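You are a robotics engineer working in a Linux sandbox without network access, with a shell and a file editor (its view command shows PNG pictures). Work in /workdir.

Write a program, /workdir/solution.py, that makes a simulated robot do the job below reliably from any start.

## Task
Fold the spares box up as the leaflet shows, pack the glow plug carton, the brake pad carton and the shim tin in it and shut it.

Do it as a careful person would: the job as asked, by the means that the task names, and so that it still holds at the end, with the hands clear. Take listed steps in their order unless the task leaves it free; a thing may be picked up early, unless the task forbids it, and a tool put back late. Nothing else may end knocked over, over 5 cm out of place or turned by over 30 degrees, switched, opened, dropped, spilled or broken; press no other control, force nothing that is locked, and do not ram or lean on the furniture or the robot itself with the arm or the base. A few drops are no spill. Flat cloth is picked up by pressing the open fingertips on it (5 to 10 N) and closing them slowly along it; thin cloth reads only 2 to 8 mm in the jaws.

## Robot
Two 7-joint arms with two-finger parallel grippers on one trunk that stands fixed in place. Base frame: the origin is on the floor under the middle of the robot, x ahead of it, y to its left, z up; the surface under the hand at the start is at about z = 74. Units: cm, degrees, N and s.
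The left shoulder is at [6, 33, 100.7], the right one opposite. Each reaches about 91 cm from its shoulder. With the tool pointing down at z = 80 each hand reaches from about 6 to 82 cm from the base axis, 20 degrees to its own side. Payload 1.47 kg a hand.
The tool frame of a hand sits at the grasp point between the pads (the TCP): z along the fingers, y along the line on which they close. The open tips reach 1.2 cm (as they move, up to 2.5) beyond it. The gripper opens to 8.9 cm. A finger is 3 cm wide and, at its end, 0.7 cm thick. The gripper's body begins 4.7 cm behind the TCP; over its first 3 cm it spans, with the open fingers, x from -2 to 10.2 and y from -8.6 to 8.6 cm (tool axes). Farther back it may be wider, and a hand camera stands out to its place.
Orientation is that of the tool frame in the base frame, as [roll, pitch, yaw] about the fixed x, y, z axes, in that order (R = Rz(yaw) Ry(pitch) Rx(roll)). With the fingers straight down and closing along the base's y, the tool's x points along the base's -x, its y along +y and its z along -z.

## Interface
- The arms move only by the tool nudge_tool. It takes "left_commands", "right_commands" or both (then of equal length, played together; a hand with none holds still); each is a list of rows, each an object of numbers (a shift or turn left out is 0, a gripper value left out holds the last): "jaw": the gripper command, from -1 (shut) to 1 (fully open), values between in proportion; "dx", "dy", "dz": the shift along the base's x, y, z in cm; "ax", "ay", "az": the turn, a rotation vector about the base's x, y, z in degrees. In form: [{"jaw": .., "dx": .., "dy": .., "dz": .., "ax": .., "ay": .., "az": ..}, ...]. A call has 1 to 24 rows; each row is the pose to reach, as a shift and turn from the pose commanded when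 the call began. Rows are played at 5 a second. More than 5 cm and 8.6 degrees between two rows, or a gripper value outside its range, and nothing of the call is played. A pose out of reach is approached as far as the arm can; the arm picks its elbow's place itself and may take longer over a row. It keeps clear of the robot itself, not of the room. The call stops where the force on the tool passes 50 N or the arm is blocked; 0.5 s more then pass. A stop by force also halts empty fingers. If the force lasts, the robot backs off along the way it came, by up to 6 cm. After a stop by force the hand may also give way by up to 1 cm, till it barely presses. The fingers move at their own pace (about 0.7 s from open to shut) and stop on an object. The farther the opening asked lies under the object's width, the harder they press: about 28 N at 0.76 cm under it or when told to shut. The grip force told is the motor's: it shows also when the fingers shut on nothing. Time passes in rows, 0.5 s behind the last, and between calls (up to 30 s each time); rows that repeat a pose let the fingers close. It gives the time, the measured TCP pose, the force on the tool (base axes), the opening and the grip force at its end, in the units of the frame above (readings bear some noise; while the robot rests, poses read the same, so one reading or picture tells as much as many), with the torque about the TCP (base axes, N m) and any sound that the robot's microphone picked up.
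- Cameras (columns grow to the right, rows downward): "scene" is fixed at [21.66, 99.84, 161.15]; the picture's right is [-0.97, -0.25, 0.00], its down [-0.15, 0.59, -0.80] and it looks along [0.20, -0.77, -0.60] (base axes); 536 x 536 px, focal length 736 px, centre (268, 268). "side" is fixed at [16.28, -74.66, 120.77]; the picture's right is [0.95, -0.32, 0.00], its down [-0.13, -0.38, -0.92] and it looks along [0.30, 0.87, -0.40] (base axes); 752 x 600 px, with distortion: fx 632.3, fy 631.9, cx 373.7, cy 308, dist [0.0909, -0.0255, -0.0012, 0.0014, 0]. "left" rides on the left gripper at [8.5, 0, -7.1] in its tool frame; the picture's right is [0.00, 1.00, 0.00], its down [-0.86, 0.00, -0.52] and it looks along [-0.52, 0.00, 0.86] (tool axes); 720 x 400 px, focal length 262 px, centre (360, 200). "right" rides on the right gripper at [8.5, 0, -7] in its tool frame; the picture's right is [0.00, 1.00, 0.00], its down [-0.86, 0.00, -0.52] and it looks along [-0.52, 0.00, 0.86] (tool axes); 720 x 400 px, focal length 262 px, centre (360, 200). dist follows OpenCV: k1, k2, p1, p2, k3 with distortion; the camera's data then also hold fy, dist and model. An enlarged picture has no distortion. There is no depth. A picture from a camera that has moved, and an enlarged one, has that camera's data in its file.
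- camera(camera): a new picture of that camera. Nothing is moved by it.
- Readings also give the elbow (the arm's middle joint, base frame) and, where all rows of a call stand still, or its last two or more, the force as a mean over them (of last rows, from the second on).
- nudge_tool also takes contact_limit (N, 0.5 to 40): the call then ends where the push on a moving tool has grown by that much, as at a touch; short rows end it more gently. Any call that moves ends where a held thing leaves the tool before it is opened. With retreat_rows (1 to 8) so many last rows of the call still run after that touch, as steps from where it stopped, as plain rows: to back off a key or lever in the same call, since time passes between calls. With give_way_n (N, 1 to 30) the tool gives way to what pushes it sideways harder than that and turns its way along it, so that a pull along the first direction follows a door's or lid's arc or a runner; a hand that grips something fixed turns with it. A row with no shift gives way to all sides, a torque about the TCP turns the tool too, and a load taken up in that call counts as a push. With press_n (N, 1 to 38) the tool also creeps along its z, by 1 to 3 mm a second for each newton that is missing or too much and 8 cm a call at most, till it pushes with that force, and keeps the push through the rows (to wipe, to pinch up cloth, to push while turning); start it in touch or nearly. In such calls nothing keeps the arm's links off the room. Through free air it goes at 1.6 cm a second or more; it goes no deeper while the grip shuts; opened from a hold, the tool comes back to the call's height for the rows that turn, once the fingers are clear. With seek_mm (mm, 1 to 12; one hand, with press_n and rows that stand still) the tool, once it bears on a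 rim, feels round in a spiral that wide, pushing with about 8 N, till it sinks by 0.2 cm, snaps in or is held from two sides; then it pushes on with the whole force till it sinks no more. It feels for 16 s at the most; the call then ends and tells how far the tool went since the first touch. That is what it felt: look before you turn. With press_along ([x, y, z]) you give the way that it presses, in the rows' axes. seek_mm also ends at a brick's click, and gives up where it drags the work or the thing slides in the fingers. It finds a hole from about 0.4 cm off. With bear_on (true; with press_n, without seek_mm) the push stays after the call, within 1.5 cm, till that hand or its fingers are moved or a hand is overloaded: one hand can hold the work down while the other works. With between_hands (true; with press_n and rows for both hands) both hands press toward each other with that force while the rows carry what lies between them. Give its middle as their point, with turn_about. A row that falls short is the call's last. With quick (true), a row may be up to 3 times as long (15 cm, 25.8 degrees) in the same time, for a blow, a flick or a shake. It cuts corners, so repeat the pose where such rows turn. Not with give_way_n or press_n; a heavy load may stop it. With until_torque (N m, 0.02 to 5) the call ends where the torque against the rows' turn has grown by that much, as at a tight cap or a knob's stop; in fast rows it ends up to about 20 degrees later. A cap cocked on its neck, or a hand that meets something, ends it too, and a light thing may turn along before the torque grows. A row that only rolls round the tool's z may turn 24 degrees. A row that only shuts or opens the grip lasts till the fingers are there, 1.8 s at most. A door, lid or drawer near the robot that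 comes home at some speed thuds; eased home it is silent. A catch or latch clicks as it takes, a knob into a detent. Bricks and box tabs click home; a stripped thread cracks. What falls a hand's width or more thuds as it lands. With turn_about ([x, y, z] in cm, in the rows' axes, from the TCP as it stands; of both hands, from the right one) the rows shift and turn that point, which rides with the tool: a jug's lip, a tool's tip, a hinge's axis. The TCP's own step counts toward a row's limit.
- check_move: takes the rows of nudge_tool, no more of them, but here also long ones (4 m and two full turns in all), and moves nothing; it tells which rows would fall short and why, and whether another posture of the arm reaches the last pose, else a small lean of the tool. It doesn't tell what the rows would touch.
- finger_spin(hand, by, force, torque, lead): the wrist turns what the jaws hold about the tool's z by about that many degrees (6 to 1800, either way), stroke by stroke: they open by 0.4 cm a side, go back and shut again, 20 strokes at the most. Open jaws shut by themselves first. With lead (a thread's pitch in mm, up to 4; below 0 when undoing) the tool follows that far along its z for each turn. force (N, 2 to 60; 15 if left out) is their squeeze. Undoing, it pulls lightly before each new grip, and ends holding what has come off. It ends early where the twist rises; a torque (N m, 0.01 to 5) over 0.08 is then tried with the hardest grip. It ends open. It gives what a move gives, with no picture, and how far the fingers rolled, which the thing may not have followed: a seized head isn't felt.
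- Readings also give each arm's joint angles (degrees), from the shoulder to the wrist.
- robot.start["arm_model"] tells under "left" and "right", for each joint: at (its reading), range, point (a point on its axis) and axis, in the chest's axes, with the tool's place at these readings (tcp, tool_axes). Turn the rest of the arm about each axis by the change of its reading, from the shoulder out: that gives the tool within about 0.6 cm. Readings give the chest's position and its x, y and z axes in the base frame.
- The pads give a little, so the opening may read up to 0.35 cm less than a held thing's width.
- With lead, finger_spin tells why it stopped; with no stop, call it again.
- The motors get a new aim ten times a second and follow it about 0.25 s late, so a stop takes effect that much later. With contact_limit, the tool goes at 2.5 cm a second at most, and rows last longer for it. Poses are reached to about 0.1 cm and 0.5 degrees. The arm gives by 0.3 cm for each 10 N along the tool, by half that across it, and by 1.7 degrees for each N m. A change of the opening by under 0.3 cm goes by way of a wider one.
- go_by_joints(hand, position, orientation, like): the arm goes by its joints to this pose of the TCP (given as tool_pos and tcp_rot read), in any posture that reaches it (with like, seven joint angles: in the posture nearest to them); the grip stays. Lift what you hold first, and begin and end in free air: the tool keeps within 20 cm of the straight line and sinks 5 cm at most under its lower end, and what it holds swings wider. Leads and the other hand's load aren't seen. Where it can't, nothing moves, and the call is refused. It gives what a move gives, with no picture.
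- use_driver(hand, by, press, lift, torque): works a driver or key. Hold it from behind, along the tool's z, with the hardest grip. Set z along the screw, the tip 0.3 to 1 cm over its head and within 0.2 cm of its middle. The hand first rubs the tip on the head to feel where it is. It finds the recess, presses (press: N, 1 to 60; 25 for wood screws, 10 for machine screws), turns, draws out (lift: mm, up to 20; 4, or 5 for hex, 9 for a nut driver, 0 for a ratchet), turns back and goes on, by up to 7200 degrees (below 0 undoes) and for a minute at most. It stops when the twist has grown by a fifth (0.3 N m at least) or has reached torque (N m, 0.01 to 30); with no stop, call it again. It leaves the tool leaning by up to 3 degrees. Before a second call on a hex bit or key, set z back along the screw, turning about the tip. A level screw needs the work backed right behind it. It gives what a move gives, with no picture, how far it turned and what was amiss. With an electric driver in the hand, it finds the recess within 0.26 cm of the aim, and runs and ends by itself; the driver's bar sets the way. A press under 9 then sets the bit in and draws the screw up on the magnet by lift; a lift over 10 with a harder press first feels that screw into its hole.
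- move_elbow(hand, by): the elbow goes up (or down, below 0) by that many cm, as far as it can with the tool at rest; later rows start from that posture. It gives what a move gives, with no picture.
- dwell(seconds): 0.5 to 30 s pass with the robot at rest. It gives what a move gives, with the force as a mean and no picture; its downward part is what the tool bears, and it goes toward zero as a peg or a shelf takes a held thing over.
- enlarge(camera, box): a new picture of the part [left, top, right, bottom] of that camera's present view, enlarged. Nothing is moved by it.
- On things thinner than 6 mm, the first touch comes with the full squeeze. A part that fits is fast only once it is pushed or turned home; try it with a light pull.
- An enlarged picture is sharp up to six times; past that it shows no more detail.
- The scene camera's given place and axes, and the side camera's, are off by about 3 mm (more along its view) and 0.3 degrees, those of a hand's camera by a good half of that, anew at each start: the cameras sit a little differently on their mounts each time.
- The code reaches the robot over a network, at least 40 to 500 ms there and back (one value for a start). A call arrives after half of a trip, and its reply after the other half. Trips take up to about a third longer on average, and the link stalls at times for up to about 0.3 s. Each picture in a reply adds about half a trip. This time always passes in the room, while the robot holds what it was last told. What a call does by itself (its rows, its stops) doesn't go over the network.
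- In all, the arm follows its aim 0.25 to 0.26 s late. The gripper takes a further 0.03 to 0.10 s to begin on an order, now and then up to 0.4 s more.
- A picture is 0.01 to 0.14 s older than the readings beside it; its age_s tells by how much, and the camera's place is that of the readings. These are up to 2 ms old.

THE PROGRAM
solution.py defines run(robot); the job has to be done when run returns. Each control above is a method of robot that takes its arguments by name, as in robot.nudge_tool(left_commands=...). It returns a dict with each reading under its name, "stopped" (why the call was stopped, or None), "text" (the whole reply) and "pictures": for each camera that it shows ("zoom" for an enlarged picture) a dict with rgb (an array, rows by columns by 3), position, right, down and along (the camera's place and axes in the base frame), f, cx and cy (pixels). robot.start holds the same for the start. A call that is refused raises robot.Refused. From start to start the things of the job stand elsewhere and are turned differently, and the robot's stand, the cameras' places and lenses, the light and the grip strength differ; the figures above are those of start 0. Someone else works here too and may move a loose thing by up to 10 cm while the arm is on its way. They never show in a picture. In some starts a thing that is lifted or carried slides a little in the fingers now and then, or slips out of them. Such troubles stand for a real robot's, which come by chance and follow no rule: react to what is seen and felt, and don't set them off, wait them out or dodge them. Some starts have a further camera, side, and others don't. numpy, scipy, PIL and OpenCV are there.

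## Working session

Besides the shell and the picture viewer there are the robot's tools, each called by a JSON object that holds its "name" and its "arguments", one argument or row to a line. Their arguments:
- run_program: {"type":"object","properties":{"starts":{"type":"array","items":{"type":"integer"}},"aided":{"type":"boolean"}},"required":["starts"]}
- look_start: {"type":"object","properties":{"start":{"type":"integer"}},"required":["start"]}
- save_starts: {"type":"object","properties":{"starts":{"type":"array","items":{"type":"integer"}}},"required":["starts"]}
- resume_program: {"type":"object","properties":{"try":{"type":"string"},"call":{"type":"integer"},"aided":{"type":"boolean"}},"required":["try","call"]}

Start 0 reads:
time_s: 0.0
left_tool_pos: [45.72, 27.57, 100.57]
left_tcp_rot: [-180.0, 0.0, -180.0]
left_wrist_force: [-0.5, 0.7, -0.6]
left_torque: [0.01, 0.02, -0.03]
left_gripper_width: 8.87
left_gripper_force: 0.0
left_joint angles: [63.5, -23.0, -48.4, 125.0, -18.0, 71.6, -156.7]
left_elbow: [5.74, 42.27, 128.99]
right_tool_pos: [43.94, -14.59, 99.86]
right_tcp_rot: [-180.0, 0.0, 180.0]
right_wrist_force: [0.1, 0.3, -0.8]
right_torque: [-0.01, -0.01, 0.02]
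right_gripper_width: 8.9
right_gripper_force: 0.1
right_joint angles: [83.5, -17.5, -51.9, 122.3, -14.7, 69.3, -141.9]
right_elbow: [9.75, -39.2, 129.56]
chest position: [0.0, -0.01, 100.69]
chest axes: [[1.0, 0.0004, 0.0], [-0.0004, 1.0, 0.0], [0.0, 0.0, 1.0]]
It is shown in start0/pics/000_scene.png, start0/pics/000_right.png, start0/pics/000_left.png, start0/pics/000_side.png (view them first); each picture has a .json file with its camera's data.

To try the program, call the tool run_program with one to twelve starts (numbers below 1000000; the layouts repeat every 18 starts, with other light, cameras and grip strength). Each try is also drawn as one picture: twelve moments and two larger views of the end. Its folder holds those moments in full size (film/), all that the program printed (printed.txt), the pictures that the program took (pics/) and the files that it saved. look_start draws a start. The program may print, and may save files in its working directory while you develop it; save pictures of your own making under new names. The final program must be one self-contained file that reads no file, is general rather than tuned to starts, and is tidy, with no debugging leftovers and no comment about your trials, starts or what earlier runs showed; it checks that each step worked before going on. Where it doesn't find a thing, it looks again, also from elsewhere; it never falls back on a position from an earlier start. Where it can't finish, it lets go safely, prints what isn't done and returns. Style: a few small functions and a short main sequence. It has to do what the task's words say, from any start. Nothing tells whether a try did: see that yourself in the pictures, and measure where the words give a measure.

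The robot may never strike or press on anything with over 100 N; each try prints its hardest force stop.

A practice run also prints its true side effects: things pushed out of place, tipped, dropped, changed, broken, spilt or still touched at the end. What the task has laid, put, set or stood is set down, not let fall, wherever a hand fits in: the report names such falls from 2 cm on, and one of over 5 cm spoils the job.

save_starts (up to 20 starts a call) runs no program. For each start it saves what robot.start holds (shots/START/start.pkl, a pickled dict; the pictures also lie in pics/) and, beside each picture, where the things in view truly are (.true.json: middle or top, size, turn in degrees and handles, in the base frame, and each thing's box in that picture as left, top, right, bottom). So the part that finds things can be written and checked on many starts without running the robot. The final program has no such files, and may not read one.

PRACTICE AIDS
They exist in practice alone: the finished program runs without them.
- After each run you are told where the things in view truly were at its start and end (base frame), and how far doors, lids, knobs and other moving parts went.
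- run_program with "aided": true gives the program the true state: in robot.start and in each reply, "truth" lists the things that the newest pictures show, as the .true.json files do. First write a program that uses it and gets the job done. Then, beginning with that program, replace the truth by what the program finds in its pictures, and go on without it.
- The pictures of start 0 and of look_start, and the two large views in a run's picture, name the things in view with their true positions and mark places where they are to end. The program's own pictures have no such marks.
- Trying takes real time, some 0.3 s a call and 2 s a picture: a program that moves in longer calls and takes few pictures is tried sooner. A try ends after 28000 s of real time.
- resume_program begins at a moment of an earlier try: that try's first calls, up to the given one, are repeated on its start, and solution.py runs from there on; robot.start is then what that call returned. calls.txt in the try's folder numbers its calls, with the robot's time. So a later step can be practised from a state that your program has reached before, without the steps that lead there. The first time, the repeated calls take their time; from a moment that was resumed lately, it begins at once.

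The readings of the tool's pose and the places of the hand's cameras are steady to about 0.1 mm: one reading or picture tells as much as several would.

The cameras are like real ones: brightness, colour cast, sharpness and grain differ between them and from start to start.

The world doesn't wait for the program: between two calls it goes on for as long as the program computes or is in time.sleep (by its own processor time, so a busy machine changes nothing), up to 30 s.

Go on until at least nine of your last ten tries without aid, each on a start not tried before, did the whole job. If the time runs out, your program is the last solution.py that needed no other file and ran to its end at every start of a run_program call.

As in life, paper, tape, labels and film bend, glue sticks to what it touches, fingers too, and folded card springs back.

```bash
cd /workdir; ls -laR . | head -50; for f in start0/pics/*.json; do echo $f; cat $f; echo; done; nproc; free -g; python3 -V
```

```text
.:
total 16
drwxr-xr-x  4 agent agent 4096 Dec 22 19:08 .
drwxr-xr-x 22 root  root  4096 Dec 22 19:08 ..
drwxr-xr-x  2 agent agent 4096 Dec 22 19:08 pics
drwxr-xr-x  3 agent agent 4096 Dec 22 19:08 start0

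./pics:
total 8
drwxr-xr-x 2 agent agent 4096 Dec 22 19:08 .
drwxr-xr-x 4 agent agent 4096 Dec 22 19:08 ..

./start0:
total 12
drwxr-xr-x 3 agent agent 4096 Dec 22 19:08 .
drwxr-xr-x 4 agent agent 4096 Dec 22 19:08 ..
drwxr-xr-x 2 agent agent 4096 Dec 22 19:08 pics

./start0/pics:
total 1700
drwxr-xr-x 2 agent agent   4096 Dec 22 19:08 .
drwxr-xr-x 3 agent agent   4096 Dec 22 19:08 ..
-rw-r--r-- 1 agent agent    190 Jan  1  1970 000_left.json
-rw-r--r-- 1 agent agent 344530 Jan  1  1970 000_left.png
-rw-r--r-- 1 agent agent    195 Jan  1  1970 000_right.json
-rw-r--r-- 1 agent agent 366366 Jan  1  1970 000_right.png
-rw-r--r-- 1 agent agent    195 Jan  1  1970 000_scene.json
-rw-r--r-- 1 agent agent 412642 Jan  1  1970 000_scene.png
-rw-r--r-- 1 agent agent    274 Jan  1  1970 000_side.json
-rw-r--r-- 1 agent agent 585100 Jan  1  1970 000_side.png
start0/pics/000_left.json
{"position": [37.2, 27.58, 107.75], "right": [-0.0011, 1.0, -0.0], "down": [0.8559, 0.0009, 0.5173], "along": [0.5173, 0.0006, -0.8559], "f": 261.6, "cx": 360.0, "cy": 200.0, "age_s": 0.118}
start0/pics/000_right.json
{"position": [35.33, -14.55, 106.97], "right": [-0.0013, 1.0, -0.0001], "down": [0.8558, 0.0012, 0.5173], "along": [0.5173, 0.0006, -0.8558], "f": 261.6, "cx": 360.0, "cy": 200.0, "age_s": 0.109}
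start0/pics/000_scene.json
{"position": [21.66, 99.84, 161.15], "right": [-0.9685, -0.2489, 0.0], "down": [-0.1506, 0.586, -0.7962], "along": [0.1982, -0.7711, -0.605], "f": 736.3, "cx": 268.0, "cy": 268.0, "age_s": 0.112}
start0/pics/000_side.json
{"position": [16.28, -74.66, 120.77], "right": [0.9458, -0.3249, 0.0], "down": [-0.1305, -0.38, -0.9157], "along": [0.2975, 0.8661, -0.4018], "f": 632.3, "cx": 373.7, "cy": 308.0, "fy": 631.9, "dist": [0.0909, -0.0255, -0.0012, 0.0014, 0], "model": "radial", "age_s": 0.108}
2
               total        used        free      shared  buff/cache   available
Mem:               3           0           3           0           0           3
Swap:              0           0           0
Python 3.13.15
```

View /workdir/start0/pics/000_scene.png

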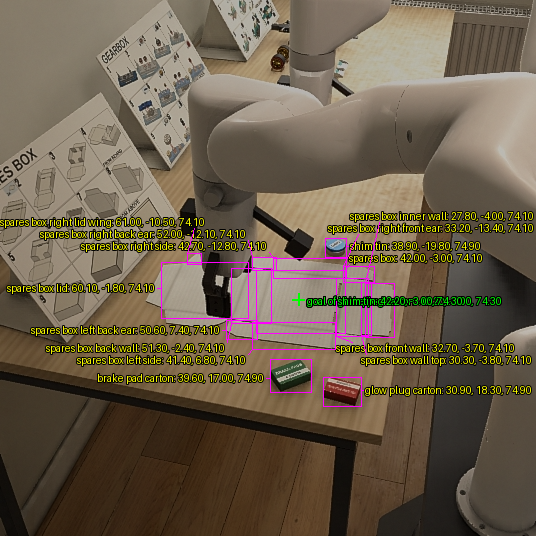

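View /workdir/start0/pics/000_right.png

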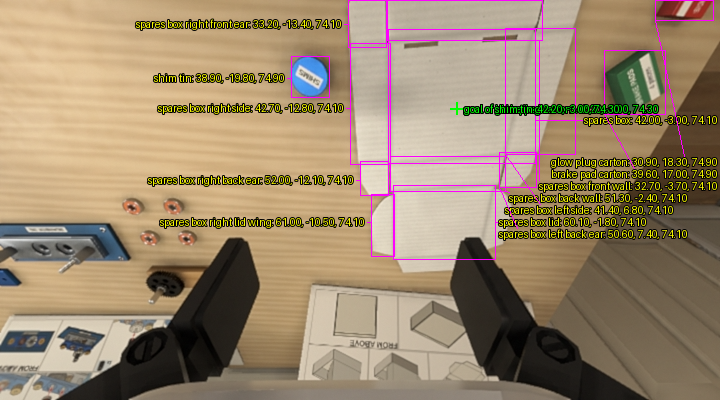

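View /workdir/start0/pics/000_left.png

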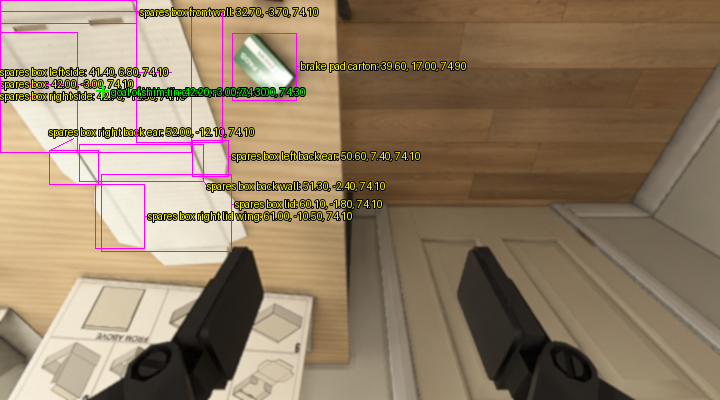

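View /workdir/start0/pics/000_side.png

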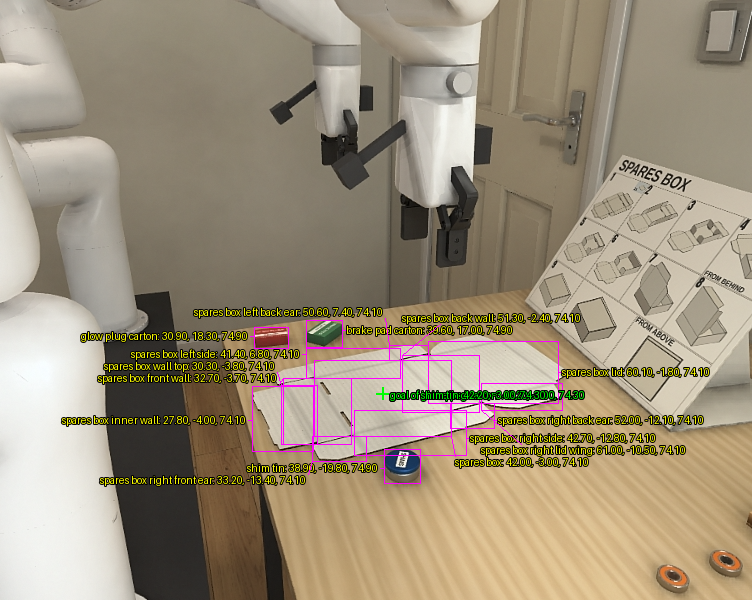

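{"name": "save_starts", "arguments": {
  "starts": [0,1,2,3,4,5,6,7,8,9,10,11,12,13,14,15,16,17]
}}

```text
shots/0: start.pkl, pics/000_scene.true.json, pics/000_right.true.json, pics/000_left.true.json, pics/000_side.true.json
shots/1: start.pkl, pics/000_scene.true.json, pics/000_right.true.json, pics/000_left.true.json, pics/000_side.true.json
shots/2: start.pkl, pics/000_scene.true.json, pics/000_right.true.json, pics/000_left.true.json, pics/000_side.true.json
shots/3: start.pkl, pics/000_scene.true.json, pics/000_right.true.json, pics/000_left.true.json, pics/000_side.true.json
shots/4: start.pkl, pics/000_scene.true.json, pics/000_right.true.json, pics/000_left.true.json, pics/000_side.true.json
shots/5: start.pkl, pics/000_scene.true.json, pics/000_right.true.json, pics/000_left.true.json, pics/000_side.true.json
shots/6: start.pkl, pics/000_scene.true.json, pics/000_right.true.json, pics/000_left.true.json, pics/000_side.true.json
shots/7: start.pkl, pics/000_scene.true.json, pics/000_right.true.json, pics/000_left.true.json, pics/000_side.true.json
shots/8: start.pkl, pics/000_scene.true.json, pics/000_right.true.json, pics/000_left.true.json, pics/000_side.true.json
shots/9: start.pkl, pics/000_scene.true.json, pics/000_right.true.json, pics/000_left.true.json, pics/000_side.true.json
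shots/10: start.pkl, pics/000_scene.true.json, pics/000_right.true.json, pics/000_left.true.json, pics/000_side.true.json
shots/11: start.pkl, pics/000_scene.true.json, pics/000_right.true.json, pics/000_left.true.json, pics/000_side.true.json
shots/12: start.pkl, pics/000_scene.true.json, pics/000_right.true.json, pics/000_left.true.json, pics/000_side.true.json
shots/13: start.pkl, pics/000_scene.true.json, pics/000_right.true.json, pics/000_left.true.json, pics/000_side.true.json
shots/14: start.pkl, pics/000_scene.true.json, pics/000_right.true.json, pics/000_left.true.json, pics/000_side.true.json
shots/15: start.pkl, pics/000_scene.true.json, pics/000_right.true.json, pics/000_left.true.json, pics/000_side.true.json
shots/16: start.pkl, pics/000_scene.true.json, pics/000_right.true.json, pics/000_left.true.json, pics/000_side.true.json
shots/17: start.pkl, pics/000_scene.true.json, pics/000_right.true.json, pics/000_left.true.json, pics/000_side.true.json
```

```bash
cd /workdir; ls -R shots | head -40; cat shots/0/pics/*right*.true.json
```

```text
shots:
0
1
10
11
12
13
14
15
16
17
2
3
4
5
6
7
8
9

shots/0:
pics
start.pkl

shots/0/pics:
000_left.json
000_left.png
000_left.true.json
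000_right.json
000_right.png
000_right.true.json
000_scene.json
000_scene.png
000_scene.true.json
000_side.json
000_side.png
000_side.true.json

shots/1:
pics
{"time_s": 0.0, "things": [{"name": "spares box", "centre": [42.0, -3.0, 74.1], "size": [15.3, 14.3, 0.3], "yaw": -86.0, "tilt": 0, "foot_top_z": [74.0, 74.3], "box": [388, 29, 535, 163]}, {"name": "glow plug carton", "centre": [30.9, 18.3, 74.9], "size": [5.2, 3.2, 1.8], "yaw": -6.0, "tilt": 0, "foot_top_z": [74.0, 75.8], "box": [655, 0, 713, 20]}, {"name": "spares box inside", "top": [42.2, -3.0, 74.3], "size": [12.6, 10.6], "yaw": -86.0}, {"name": "brake pad carton", "centre": [39.6, 17.0, 74.9], "size": [5.6, 3.6, 1.8], "yaw": -138.0, "tilt": 0, "foot_top_z": [74.0, 75.8], "box": [604, 50, 665, 114]}, {"name": "shim tin", "centre": [38.9, -19.8, 74.9], "size": [4.1, 4.1, 1.8], "yaw": -121.0, "tilt": 0, "foot_top_z": [74.0, 75.8], "box": [291, 56, 329, 97]}, {"name": "spares box right side", "centre": [42.7, -12.8, 74.1], "moves": "turns", "axis": [-1.0, -0.07, 0.0], "pivot": [42.6, -10.6, 74.1], "now": 0.0, "shut_open": [90.0, 0.0], "box": [350, 43, 390, 164]}, {"name": "spares box right back ear", "centre": [52.0, -12.1, 74.1], "handles": [[53.7, -11.6, 74.1]], "moves": "turns", "axis": [0.07, -1.0, 0.0], "pivot": [49.5, -12.4, 74.1], "now": 0.0, "shut_open": [90.0, 0.0], "box": [360, 161, 388, 195]}, {"name": "spares box right front ear", "centre": [33.2, -13.4, 74.1], "handles": [[31.1, -13.2, 74.1]], "moves": "turns", "axis": [-0.07, 1.0, 0.0], "pivot": [35.9, -13.3, 74.1], "now": -0.0, "shut_open": [90.0, 0.0], "box": [348, 0, 386, 47]}, {"name": "spares box back wall", "centre": [51.3, -2.4, 74.1], "moves": "turns", "axis": [0.07, -1.0, 0.0], "pivot": [49.2, -2.5, 74.1], "now": -0.0, "shut_open": [90.0, 0.0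], "box": [390, 156, 505, 191]}, {"name": "spares box front wall", "centre": [32.7, -3.7, 74.1], "moves": "turns", "axis": [-0.07, 1.0, 0.0], "pivot": [34.9, -3.5, 74.1], "now": -0.0, "shut_open": [90.0, 0.0], "box": [387, 0, 542, 40]}, {"name": "spares box wall top", "centre": [30.3, -3.8, 74.1], "moves": "turns", "axis": [-0.07, 1.0, 0.0], "pivot": [30.6, -3.8, 74.1], "now": -0.0, "shut_open": [90.0, 0.0]}, {"name": "spares box right lid wing", "centre": [61.0, -10.5, 74.1], "handles": [[62.0, -11.5, 74.1]], "moves": "turns", "axis": [-1.0, -0.07, 0.0], "pivot": [60.6, -8.9, 74.1], "now": 0.0, "shut_open": [90.0, 0.0], "box": [371, 194, 394, 256]}, {"name": "spares box inner wall", "centre": [27.8, -4.0, 74.1], "handles": [[26.5, -4.1, 74.1]], "moves": "turns", "axis": [-0.07, 1.0, 0.0], "pivot": [29.9, -3.8, 74.1], "now": 0.0, "shut_open": [90.0, 0.0]}, {"name": "spares box lid", "centre": [60.1, -1.8, 74.1], "moves": "turns", "axis": [0.07, -1.0, 0.0], "pivot": [53.5, -2.2, 74.1], "now": 0.0, "shut_open": [90.0, 0.0], "box": [393, 185, 495, 259]}, {"name": "spares box left side", "centre": [41.4, 6.8, 74.1], "moves": "turns", "axis": [1.0, 0.07, 0.0], "pivot": [41.5, 4.6, 74.1], "now": 0.0, "shut_open": [90.0, 0.0], "box": [505, 28, 575, 154]}, {"name": "spares box left back ear", "centre": [50.6, 7.4, 74.1], "handles": [[52.5, 6.6, 74.1]], "moves": "turns", "axis": [0.07, -1.0, 0.0], "pivot": [48.2, 7.3, 74.1], "now": 0.0, "shut_open": [90.0, 0.0], "box": [499, 152, 536, 187]}]}
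```

```bash
cd /workdir; cat > /tmp/show.py <<'E'
import pickle, json, glob
for s in range(18):
    d=pickle.load(open(f'shots/{s}/start.pkl','rb'))
    if s==0:
        for k,v in d.items():
            if k=='pictures': print({c:{a:(b.shape if hasattr(b,'shape') else b) for a,b in p.items()} for c,p in v.items()})
            else: print(k,v)
    th={}
    for f in glob.glob(f'shots/{s}/pics/*.true.json'):
        for t in json.load(open(f))['things']: th[t['name']]=t
    print('---',s, d['left_tool_pos'], d['right_tool_pos'], d['chest position'], list(d['pictures']))
    for n in ['spares box','spares box inside','glow plug carton','brake pad carton','shim tin']:
        t=th.get(n)
        if t: print('  ',n,t.get('centre',t.get('top')),t['size'],t['yaw'])
    print('   others',[n for n in th if not n.startswith('spares box') and n not in ['glow plug carton','brake pad carton','shim tin']])
    if s in (0,1,2):
        for n,t in th.items():
            if 'pivot' in t: print('     ',n,t['centre'],t['pivot'],t['axis'],t['now'],t['shut_open'],t.get('handles'))
E
python3 /tmp/show.py
```

```text
stopped None
text time_s: 0.0
left_tool_pos: [45.72, 27.57, 100.57]
left_tcp_rot: [-180.0, 0.0, -180.0]
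left_wrist_force: [-0.5, 0.7, -0.6]
left_torque: [0.01, 0.02, -0.03]
left_gripper_width: 8.87
left_gripper_force: 0.0
left_joint angles: [63.5, -23.0, -48.4, 125.0, -18.0, 71.6, -156.7]
left_elbow: [5.74, 42.27, 128.99]
right_tool_pos: [43.94, -14.59, 99.86]
right_tcp_rot: [-180.0, 0.0, 180.0]
right_wrist_force: [0.1, 0.3, -0.8]
right_torque: [-0.01, -0.01, 0.02]
right_gripper_width: 8.9
right_gripper_force: 0.1
right_joint angles: [83.5, -17.5, -51.9, 122.3, -14.7, 69.3, -141.9]
right_elbow: [9.75, -39.2, 129.56]
chest position: [0.0, -0.01, 100.69]
chest axes: [[1.0, 0.0004, 0.0], [-0.0004, 1.0, 0.0], [0.0, 0.0, 1.0]]
time_s 0.0
left_tool_pos [45.72, 27.57, 100.57]
left_tcp_rot [-180.0, 0.0, -180.0]
left_wrist_force [-0.5, 0.7, -0.6]
left_torque [0.01, 0.02, -0.03]
left_gripper_width 8.87
left_gripper_force 0.0
left_joint angles [63.5, -23.0, -48.4, 125.0, -18.0, 71.6, -156.7]
left_elbow [5.74, 42.27, 128.99]
right_tool_pos [43.94, -14.59, 99.86]
right_tcp_rot [-180.0, 0.0, 180.0]
right_wrist_force [0.1, 0.3, -0.8]
right_torque [-0.01, -0.01, 0.02]
right_gripper_width 8.9
right_gripper_force 0.1
right_joint angles [83.5, -17.5, -51.9, 122.3, -14.7, 69.3, -141.9]
right_elbow [9.75, -39.2, 129.56]
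chest position [0.0, -0.01, 100.69]
chest axes [[1.0, 0.0004, 0.0], [-0.0004, 1.0, 0.0], [0.0, 0.0, 1.0]]
{'scene': {'position': (3,), 'right': (3,), 'down': (3,), 'along': (3,), 'f': 736.3, 'cx': 268.0, 'cy': 268.0, 'age_s': 0.112, 'rgb': (536, 536, 3)}, 'right': {'position': (3,), 'right': (3,), 'down': (3,), 'along': (3,), 'f': 261.6, 'cx': 360.0, 'cy': 200.0, 'age_s': 0.109, 'rgb': (400, 720, 3)}, 'left': {'position': (3,), 'right': (3,), 'down': (3,), 'along': (3,), 'f': 261.6, 'cx': 360.0, 'cy': 200.0, 'age_s': 0.118, 'rgb': (400, 720, 3)}, 'side': {'position': (3,), 'right': (3,), 'down': (3,), 'along': (3,), 'f': 632.3, 'cx': 373.7, 'cy': 308.0, 'fy': 631.9, 'dist': (5,), 'model': 'radial', 'age_s': 0.108, 'rgb': (600, 752, 3)}}
arm_model {'left': {'at': [63.5, -23.05, -48.39, 125.0, -17.98, 71.64, -156.66], 'range': [[-175.0, 175.0], [-116.0, 118.0], [-175.0, 175.0], [-3.0, 181.0], [-175.0, 175.0], [-95.0, 178.0], [-175.0, 175.0]], 'point': [[6.0, 33.0, 0.0], [6.0, 33.0, 0.0], [0.88, 43.27, 26.96], [5.83, 42.15, 28.33], [38.76, 30.56, 24.54], [38.76, 30.56, 24.54], [45.74, 27.55, 14.85]], 'axis': [[0.0, 0.0, -1.0], [0.895, 0.4461, 0.0], [0.1747, -0.3504, -0.9202], [0.2874, 0.912, -0.2927], [-0.8717, 0.3757, 0.3147], [0.3959, 0.9183, 0.0002], [-0.0003, -0.0001, 1.0]], 'slides': [False, False, False, False, False, False, False], 'tcp': [45.74, 27.55, -0.13], 'tool_axes': [[-1.0, -0.0003, -0.0003], [-0.0003, 1.0, 0.0001], [0.0003, 0.0001, -1.0]]}, 'right': {'at': [83.48, -17.54, -51.93, 122.33, -14.69, 69.33, -141.85], 'range': [[-175.0, 175.0], [-116.0, 118.0], [-175.0, 175.0], [-3.0, 181.0], [-175.0, 175.0], [-95.0, 178.0], [-175.0, 175.0]], 'point': [[6.0, -33.0, 0.0], [6.0, -33.0, 0.0], [5.0, -41.77, 27.94], [9.45, -39.17, 28.91], [37.94, -19.28, 23.84], [37.94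, -19.28, 23.84], [43.92, -14.59, 14.14]], 'axis': [[0.0, 0.0, 1.0], [-0.9935, 0.1136, 0.0], [-0.0342, -0.2994, 0.9535], [-0.5274, 0.8159, 0.2372], [0.7357, 0.5781, -0.3529], [-0.6179, 0.7862, -0.0001], [0.0001, -0.0001, -1.0]], 'slides': [False, False, False, False, False, False, False], 'tcp': [43.92, -14.59, -0.84], 'tool_axes': [[-1.0, -0.0003, -0.0001], [-0.0003, 1.0, -0.0001], [0.0001, -0.0001, -1.0]]}}
--- 0 [45.72, 27.57, 100.57] [43.94, -14.59, 99.86] [0.0, -0.01, 100.69] ['scene', 'right', 'left', 'side']
   spares box [42.0, -3.0, 74.1] [15.3, 14.3, 0.3] -86.0
   spares box inside [42.2, -3.0, 74.3] [12.6, 10.6] -86.0
   glow plug carton [30.9, 18.3, 74.9] [5.2, 3.2, 1.8] -6.0
   brake pad carton [39.6, 17.0, 74.9] [5.6, 3.6, 1.8] -138.0
   shim tin [38.9, -19.8, 74.9] [4.1, 4.1, 1.8] -121.0
   others []
      spares box right side [42.7, -12.8, 74.1] [42.6, -10.6, 74.1] [-1.0, -0.07, 0.0] 0.0 [90.0, 0.0] None
      spares box right back ear [52.0, -12.1, 74.1] [49.5, -12.4, 74.1] [0.07, -1.0, 0.0] 0.0 [90.0, 0.0] [[53.7, -11.6, 74.1]]
      spares box right front ear [33.2, -13.4, 74.1] [35.9, -13.3, 74.1] [-0.07, 1.0, 0.0] -0.0 [90.0, 0.0] [[31.1, -13.2, 74.1]]
      spares box back wall [51.3, -2.4, 74.1] [49.2, -2.5, 74.1] [0.07, -1.0, 0.0] -0.0 [90.0, 0.0] None
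      spares box front wall [32.7, -3.7, 74.1] [34.9, -3.5, 74.1] [-0.07, 1.0, 0.0] -0.0 [90.0, 0.0] None
      spares box wall top [30.3, -3.8, 74.1] [30.6, -3.8, 74.1] [-0.07, 1.0, 0.0] -0.0 [90.0, 0.0] None
      spares box right lid wing [61.0, -10.5, 74.1] [60.6, -8.9, 74.1] [-1.0, -0.07, 0.0] 0.0 [90.0, 0.0] [[62.0, -11.5, 74.1]]
      spares box inner wall [27.8, -4.0, 74.1] [29.9, -3.8, 74.1] [-0.07, 1.0, 0.0] 0.0 [90.0, 0.0] [[26.5, -4.1, 74.1]]
      spares box lid [60.1, -1.8, 74.1] [53.5, -2.2, 74.1] [0.07, -1.0, 0.0] 0.0 [90.0, 0.0] None
      spares box left side [41.4, 6.8, 74.1] [41.5, 4.6, 74.1] [1.0, 0.07, 0.0] 0.0 [90.0, 0.0] None
      spares box left back ear [50.6, 7.4, 74.1] [48.2, 7.3, 74.1] [0.07, -1.0, 0.0] 0.0 [90.0, 0.0] [[52.5, 6.6, 74.1]]
--- 1 [40.04, 36.26, 107.24] [46.0, -5.01, 104.63] [0.01, -0.0, 100.71] ['scene', 'right', 'left', 'side']
   spares box [35.6, 21.8, 74.1] [15.3, 14.3, 0.3] -121.0
   spares box inside [35.7, 21.7, 74.3] [12.6, 10.6] -121.0
   glow plug carton [38.7, -4.2, 74.9] [5.2, 3.2, 1.8] -165.0
   brake pad carton [53.1, 30.3, 74.9] [5.6, 3.6, 1.8] -140.0
   shim tin [38.2, -12.8, 74.9] [4.1, 4.1, 1.8] 45.0
   others []
      spares box right lid wing [46.7, 4.7, 74.1] [47.3, 6.2, 74.1] [-0.85, 0.52, 0.0] 0.0 [90.0, 0.0] [[46.9, 3.3, 74.1]]
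      spares box left side [40.7, 30.2, 74.1] [39.5, 28.4, 74.1] [0.85, -0.52, 0.0] 0.0 [90.0, 0.0] None
      spares box left front ear [32.5, 35.2, 74.1] [34.9, 33.8, 74.1] [0.52, 0.85, 0.0] -0.0 [90.0, 0.0] [[30.3, 35.5, 74.1]]
      spares box right back ear [38.3, 8.7, 74.1] [36.2, 9.9, 74.1] [-0.52, -0.85, 0.0] 0.0 [90.0, 0.0] [[40.1, 8.1, 74.1]]
      spares box lid flap [58.1, 8.0, 74.1] [56.7, 8.9, 74.1] [-0.52, -0.85, 0.0] 0.0 [90.0, 0.0] [[59.0, 7.5, 74.1]]
      spares box lid [51.0, 12.4, 74.1] [45.3, 15.9, 74.1] [-0.52, -0.85, 0.0] 0.0 [90.0, 0.0] None
      spares box left back ear [48.6, 25.4, 74.1] [46.5, 26.7, 74.1] [-0.52, -0.85, 0.0] 0.0 [90.0, 0.0] [[49.7, 23.7, 74.1]]
      spares box front wall [27.6, 26.7, 74.1] [29.4, 25.6, 74.1] [0.52, 0.85, 0.0] -0.0 [90.0, 0.0] None
      spares box wall top [25.5, 28.0, 74.1] [25.8, 27.8, 74.1] [0.52, 0.85, 0.0] 0.0 [90.0, 0.0] None
      spares box back wall [43.5, 17.0, 74.1] [41.7, 18.1, 74.1] [-0.52, -0.85, 0.0] -0.0 [90.0, 0.0] None
      spares box inner wall [23.4, 29.3, 74.1] [25.2, 28.2, 74.1] [0.52, 0.85, 0.0] 0.0 [90.0, 0.0] [[22.3, 30.0, 74.1]]
--- 2 [59.88, 23.3, 98.03] [42.17, -19.02, 100.75] [0.02, 0.0, 100.7] ['scene', 'right', 'left', 'side']
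   spares box [43.9, -8.0, 74.1] [15.3, 14.3, 0.3] -110.0
   spares box inside [44.1, -8.0, 74.3] [12.6, 10.6] -110.0
   glow plug carton [38.7, 12.2, 74.9] [5.2, 3.2, 1.8] -17.0
   brake pad carton [49.2, 12.3, 74.9] [5.6, 3.6, 1.8] 144.0
   shim tin [43.5, -26.2, 74.9] [4.1, 4.1, 1.8] 8.0
   others []
      spares box right side [40.6, -17.2, 74.1] [41.4, -15.2, 74.1] [-0.94, 0.33, 0.0] 0.0 [90.0, 0.0] None
      spares box right back ear [49.4, -20.3, 74.1] [47.1, -19.6, 74.1] [-0.33, -0.94, 0.0] 0.0 [90.0, 0.0] [[51.2, -20.5, 74.1]]
      spares box right front ear [31.7, -14.0, 74.1] [34.2, -15.0, 74.1] [0.33, 0.94, 0.0] -0.0 [90.0, 0.0] [[29.8, -12.9, 74.1]]
      spares box back wall [52.7, -11.1, 74.1] [50.7, -10.4, 74.1] [-0.33, -0.94, 0.0] -0.0 [90.0, 0.0] None
      spares box front wall [35.1, -4.9, 74.1] [37.2, -5.6, 74.1] [0.33, 0.94, 0.0] -0.0 [90.0, 0.0] None
      spares box right lid wing [58.3, -22.4, 74.1] [58.6, -20.8, 74.1] [-0.94, 0.33, 0.0] 0.0 [90.0, 0.0] [[58.9, -23.8, 74.1]]
      spares box wall top [32.8, -4.0, 74.1] [33.1, -4.1, 74.1] [0.33, 0.94, 0.0] -0.0 [90.0, 0.0] None
      spares box lid [61.0, -14.0, 74.1] [54.7, -11.8, 74.1] [-0.33, -0.94, 0.0] 0.0 [90.0, 0.0] None
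      spares box inner wall [30.5, -3.2, 74.1] [32.5, -3.9, 74.1] [0.33, 0.94, 0.0] 0.0 [90.0, 0.0] [[29.2, -2.8, 74.1]]
      spares box left side [47.2, 1.3, 74.1] [46.5, -0.8, 74.1] [0.94, -0.33, 0.0] 0.0 [90.0, 0.0] None
      spares box left back ear [55.9, -1.8, 74.1] [53.6, -0.9, 74.1] [-0.33, -0.94, 0.0] 0.0 [90.0, 0.0] [[57.3, -3.3, 74.1]]
--- 3 [45.17, 10.07, 102.37] [41.21, -21.09, 107.1] [-0.02, -0.0, 100.7] ['scene', 'right', 'left', 'side']
   spares box [45.0, -7.3, 74.1] [15.3, 14.3, 0.3] -82.0
   spares box inside [45.2, -7.2, 74.3] [12.6, 10.6] -82.0
   glow plug carton [36.4, 11.9, 74.9] [5.2, 3.2, 1.8] 73.0
   brake pad carton [54.0, 11.3, 74.9] [5.6, 3.6, 1.8] -55.0
   shim tin [41.3, -29.1, 74.9] [4.1, 4.1, 1.8] 78.0
   others []
--- 4 [42.84, 17.51, 104.07] [42.64, -18.06, 107.99] [0.02, 0.0, 100.69] ['scene', 'right', 'left', 'side']
   spares box [49.6, 3.0, 74.1] [15.3, 14.3, 0.3] -72.0
   spares box inside [49.7, 3.1, 74.3] [12.6, 10.6] -72.0
   glow plug carton [32.8, 17.9, 74.9] [5.2, 3.2, 1.8] 17.0
   brake pad carton [44.6, 21.1, 74.9] [5.6, 3.6, 1.8] 66.0
   shim tin [38.3, -28.7, 74.9] [4.1, 4.1, 1.8] -175.0
   others []
--- 5 [50.41, 19.98, 99.05] [58.98, -27.29, 98.13] [-0.0, -0.0, 100.7] ['scene', 'right', 'left', 'side']
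   spares box [36.6, -3.4, 74.1] [15.3, 14.3, 0.3] -88.0
   spares box inside [36.8, -3.4, 74.3] [12.6, 10.6] -88.0
   glow plug carton [25.4, 14.5, 74.9] [5.2, 3.2, 1.8] -111.0
   brake pad carton [39.3, 14.4, 74.9] [5.6, 3.6, 1.8] 124.0
   shim tin [32.3, -27.6, 74.9] [4.1, 4.1, 1.8] -106.0
   others ['input shaft', 'sealed bearing', 'geared output shaft']
--- 6 [42.57, 26.51, 102.41] [44.27, -13.47, 105.82] [-0.01, 0.01, 100.7] ['scene', 'right', 'left', 'side']
   spares box [40.1, 2.1, 74.1] [15.3, 14.3, 0.3] -113.0
   spares box inside [40.2, 2.1, 74.3] [12.6, 10.6] -113.0
   glow plug carton [46.2, 20.2, 74.9] [5.2, 3.2, 1.8] 123.0
   brake pad carton [39.7, 20.4, 74.9] [5.6, 3.6, 1.8] -98.0
   shim tin [36.1, -19.6, 74.9] [4.1, 4.1, 1.8] 100.0
   others []
--- 7 [37.54, 11.15, 106.57] [40.03, -23.26, 108.17] [0.0, 0.0, 100.7] ['scene', 'right', 'left', 'side']
   spares box [42.6, -8.4, 74.1] [15.3, 14.3, 0.3] -106.0
   spares box inside [42.8, -8.4, 74.3] [12.6, 10.6] -106.0
   glow plug carton [41.4, 12.8, 74.9] [5.2, 3.2, 1.8] -34.0
   brake pad carton [24.2, 13.1, 74.9] [5.6, 3.6, 1.8] 51.0
   shim tin [43.2, -28.2, 74.9] [4.1, 4.1, 1.8] -26.0
   others []
--- 8 [41.45, 20.61, 103.49] [43.72, -15.16, 101.37] [0.0, 0.01, 100.69] ['scene', 'right', 'left', 'side']
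   spares box [43.7, -0.2, 74.1] [15.3, 14.3, 0.3] -122.0
   spares box inside [43.8, -0.3, 74.3] [12.6, 10.6] -122.0
   glow plug carton [36.6, 19.8, 74.9] [5.2, 3.2, 1.8] -143.0
   brake pad carton [53.0, 16.1, 74.9] [5.6, 3.6, 1.8] 157.0
   shim tin [32.6, -19.6, 74.9] [4.1, 4.1, 1.8] 176.0
   others []
--- 9 [42.1, 19.24, 101.1] [42.15, -19.15, 107.88] [-0.01, -0.01, 100.71] ['scene', 'right', 'left', 'side']
   spares box [44.1, -1.6, 74.1] [15.3, 14.3, 0.3] -107.0
   spares box inside [44.2, -1.6, 74.3] [12.6, 10.6] -107.0
   glow plug carton [36.7, 16.4, 74.9] [5.2, 3.2, 1.8] 78.0
   brake pad carton [25.0, 17.3, 74.9] [5.6, 3.6, 1.8] -140.0
   shim tin [45.2, -19.7, 74.9] [4.1, 4.1, 1.8] 20.0
   others []
--- 10 [42.38, 18.57, 107.1] [41.73, -19.98, 107.6] [-0.01, 0.01, 100.69] ['scene', 'right', 'left', 'side']
   spares box [56.0, -3.8, 74.1] [15.3, 14.3, 0.3] -55.0
   spares box inside [56.2, -3.7, 74.3] [12.6, 10.6] -55.0
   glow plug carton [38.5, 7.5, 74.9] [5.2, 3.2, 1.8] 39.0
   brake pad carton [57.1, 17.7, 74.9] [5.6, 3.6, 1.8] 5.0
   shim tin [63.3, -23.8, 74.9] [4.1, 4.1, 1.8] -104.0
   others []
--- 11 [47.62, 40.54, 101.48] [51.26, -0.08, 98.64] [0.01, 0.0, 100.69] ['scene', 'right', 'left', 'side']
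   spares box [35.7, 14.0, 74.1] [15.3, 14.3, 0.3] -96.0
   spares box inside [35.9, 13.9, 74.3] [12.6, 10.6] -96.0
   glow plug carton [31.9, 30.1, 74.9] [5.2, 3.2, 1.8] 97.0
   brake pad carton [56.6, 28.6, 74.9] [5.6, 3.6, 1.8] 116.0
   shim tin [41.3, -12.0, 74.9] [4.1, 4.1, 1.8] -27.0
   others []
--- 12 [46.27, 25.72, 100.91] [37.34, -11.79, 106.99] [0.0, -0.0, 100.7] ['scene', 'right', 'left', 'side']
   spares box [37.6, 3.3, 74.1] [15.3, 14.3, 0.3] -121.0
   spares box inside [37.7, 3.3, 74.3] [12.6, 10.6] -121.0
   glow plug carton [28.0, 22.4, 74.9] [5.2, 3.2, 1.8] 103.0
   brake pad carton [45.5, 21.5, 74.9] [5.6, 3.6, 1.8] 108.0
   shim tin [35.3, -18.1, 74.9] [4.1, 4.1, 1.8] 146.0
   others []
--- 13 [45.23, 22.61, 98.24] [43.32, -16.36, 107.0] [-0.0, -0.01, 100.7] ['scene', 'right', 'left', 'side']
   spares box [45.2, -3.0, 74.1] [15.3, 14.3, 0.3] -60.0
   spares box inside [45.3, -2.9, 74.3] [12.6, 10.6] -60.0
   glow plug carton [41.8, 18.2, 74.9] [5.2, 3.2, 1.8] -18.0
   brake pad carton [56.2, 20.7, 74.9] [5.6, 3.6, 1.8] 12.0
   shim tin [44.5, -24.3, 74.9] [4.1, 4.1, 1.8] 170.0
   others []
--- 14 [48.1, 23.41, 100.43] [44.59, -12.36, 103.94] [0.01, 0.01, 100.69] ['scene', 'right', 'left', 'side']
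   spares box [40.5, 1.7, 74.1] [15.3, 14.3, 0.3] -74.0
   spares box inside [40.7, 1.7, 74.3] [12.6, 10.6] -74.0
   glow plug carton [55.0, 20.3, 74.9] [5.2, 3.2, 1.8] 96.0
   brake pad carton [29.0, 19.8, 74.9] [5.6, 3.6, 1.8] -76.0
   shim tin [36.2, -22.4, 74.9] [4.1, 4.1, 1.8] -163.0
   others []
--- 15 [38.16, 8.74, 107.75] [38.58, -25.59, 108.17] [0.0, 0.01, 100.69] ['scene', 'right', 'left', 'side']
   spares box [42.2, -8.3, 74.1] [15.3, 14.3, 0.3] -88.0
   spares box inside [42.4, -8.3, 74.3] [12.6, 10.6] -88.0
   glow plug carton [28.6, 8.2, 74.9] [5.2, 3.2, 1.8] -116.0
   brake pad carton [39.1, 10.6, 74.9] [5.6, 3.6, 1.8] -67.0
   shim tin [38.6, -27.0, 74.9] [4.1, 4.1, 1.8] 32.0
   others []
--- 16 [45.53, 8.31, 102.54] [48.79, -23.51, 98.5] [0.01, -0.01, 100.67] ['scene', 'right', 'left', 'side']
   spares box [48.9, -8.7, 74.1] [15.3, 14.3, 0.3] -89.0
   spares box inside [49.1, -8.6, 74.3] [12.6, 10.6] -89.0
   glow plug carton [35.3, 8.7, 74.9] [5.2, 3.2, 1.8] 99.0
   brake pad carton [64.9, 8.0, 74.9] [5.6, 3.6, 1.8] 165.0
   shim tin [47.4, -27.4, 74.9] [4.1, 4.1, 1.8] 141.0
   others []
--- 17 [46.94, 25.5, 101.95] [58.57, -29.38, 98.87] [0.01, 0.01, 100.71] ['scene', 'right', 'left', 'side']
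   spares box [53.9, -4.4, 74.1] [15.3, 14.3, 0.3] -43.0
   spares box inside [54.0, -4.2, 74.3] [12.6, 10.6] -43.0
   glow plug carton [39.6, 10.8, 74.9] [5.2, 3.2, 1.8] 172.0
   brake pad carton [45.8, 17.5, 74.9] [5.6, 3.6, 1.8] 50.0
   shim tin [79.5, -11.9, 74.9] [4.1, 4.1, 1.8] 71.0
   others []
```

```bash
cd /workdir; mkdir -p tmp; cat > /tmp/m.py <<'E'
from PIL import Image
import sys
for cam,w,h in [('scene',536,536),('side',752,600)]:
  for g in range(2):
    sc=0.75 if cam=='side' else 1
    W,H=int(w*sc),int(h*sc)
    M=Image.new('RGB',(W*3,H*3))
    for i in range(9):
        s=g*9+i
        M.paste(Image.open(f'shots/{s}/pics/000_{cam}.png').resize((W,H)),((i%3)*W,(i//3)*H))
    M.save(f'tmp/{cam}{g}.png')
E
python3 /tmp/m.py
```

```text
(no output)
```

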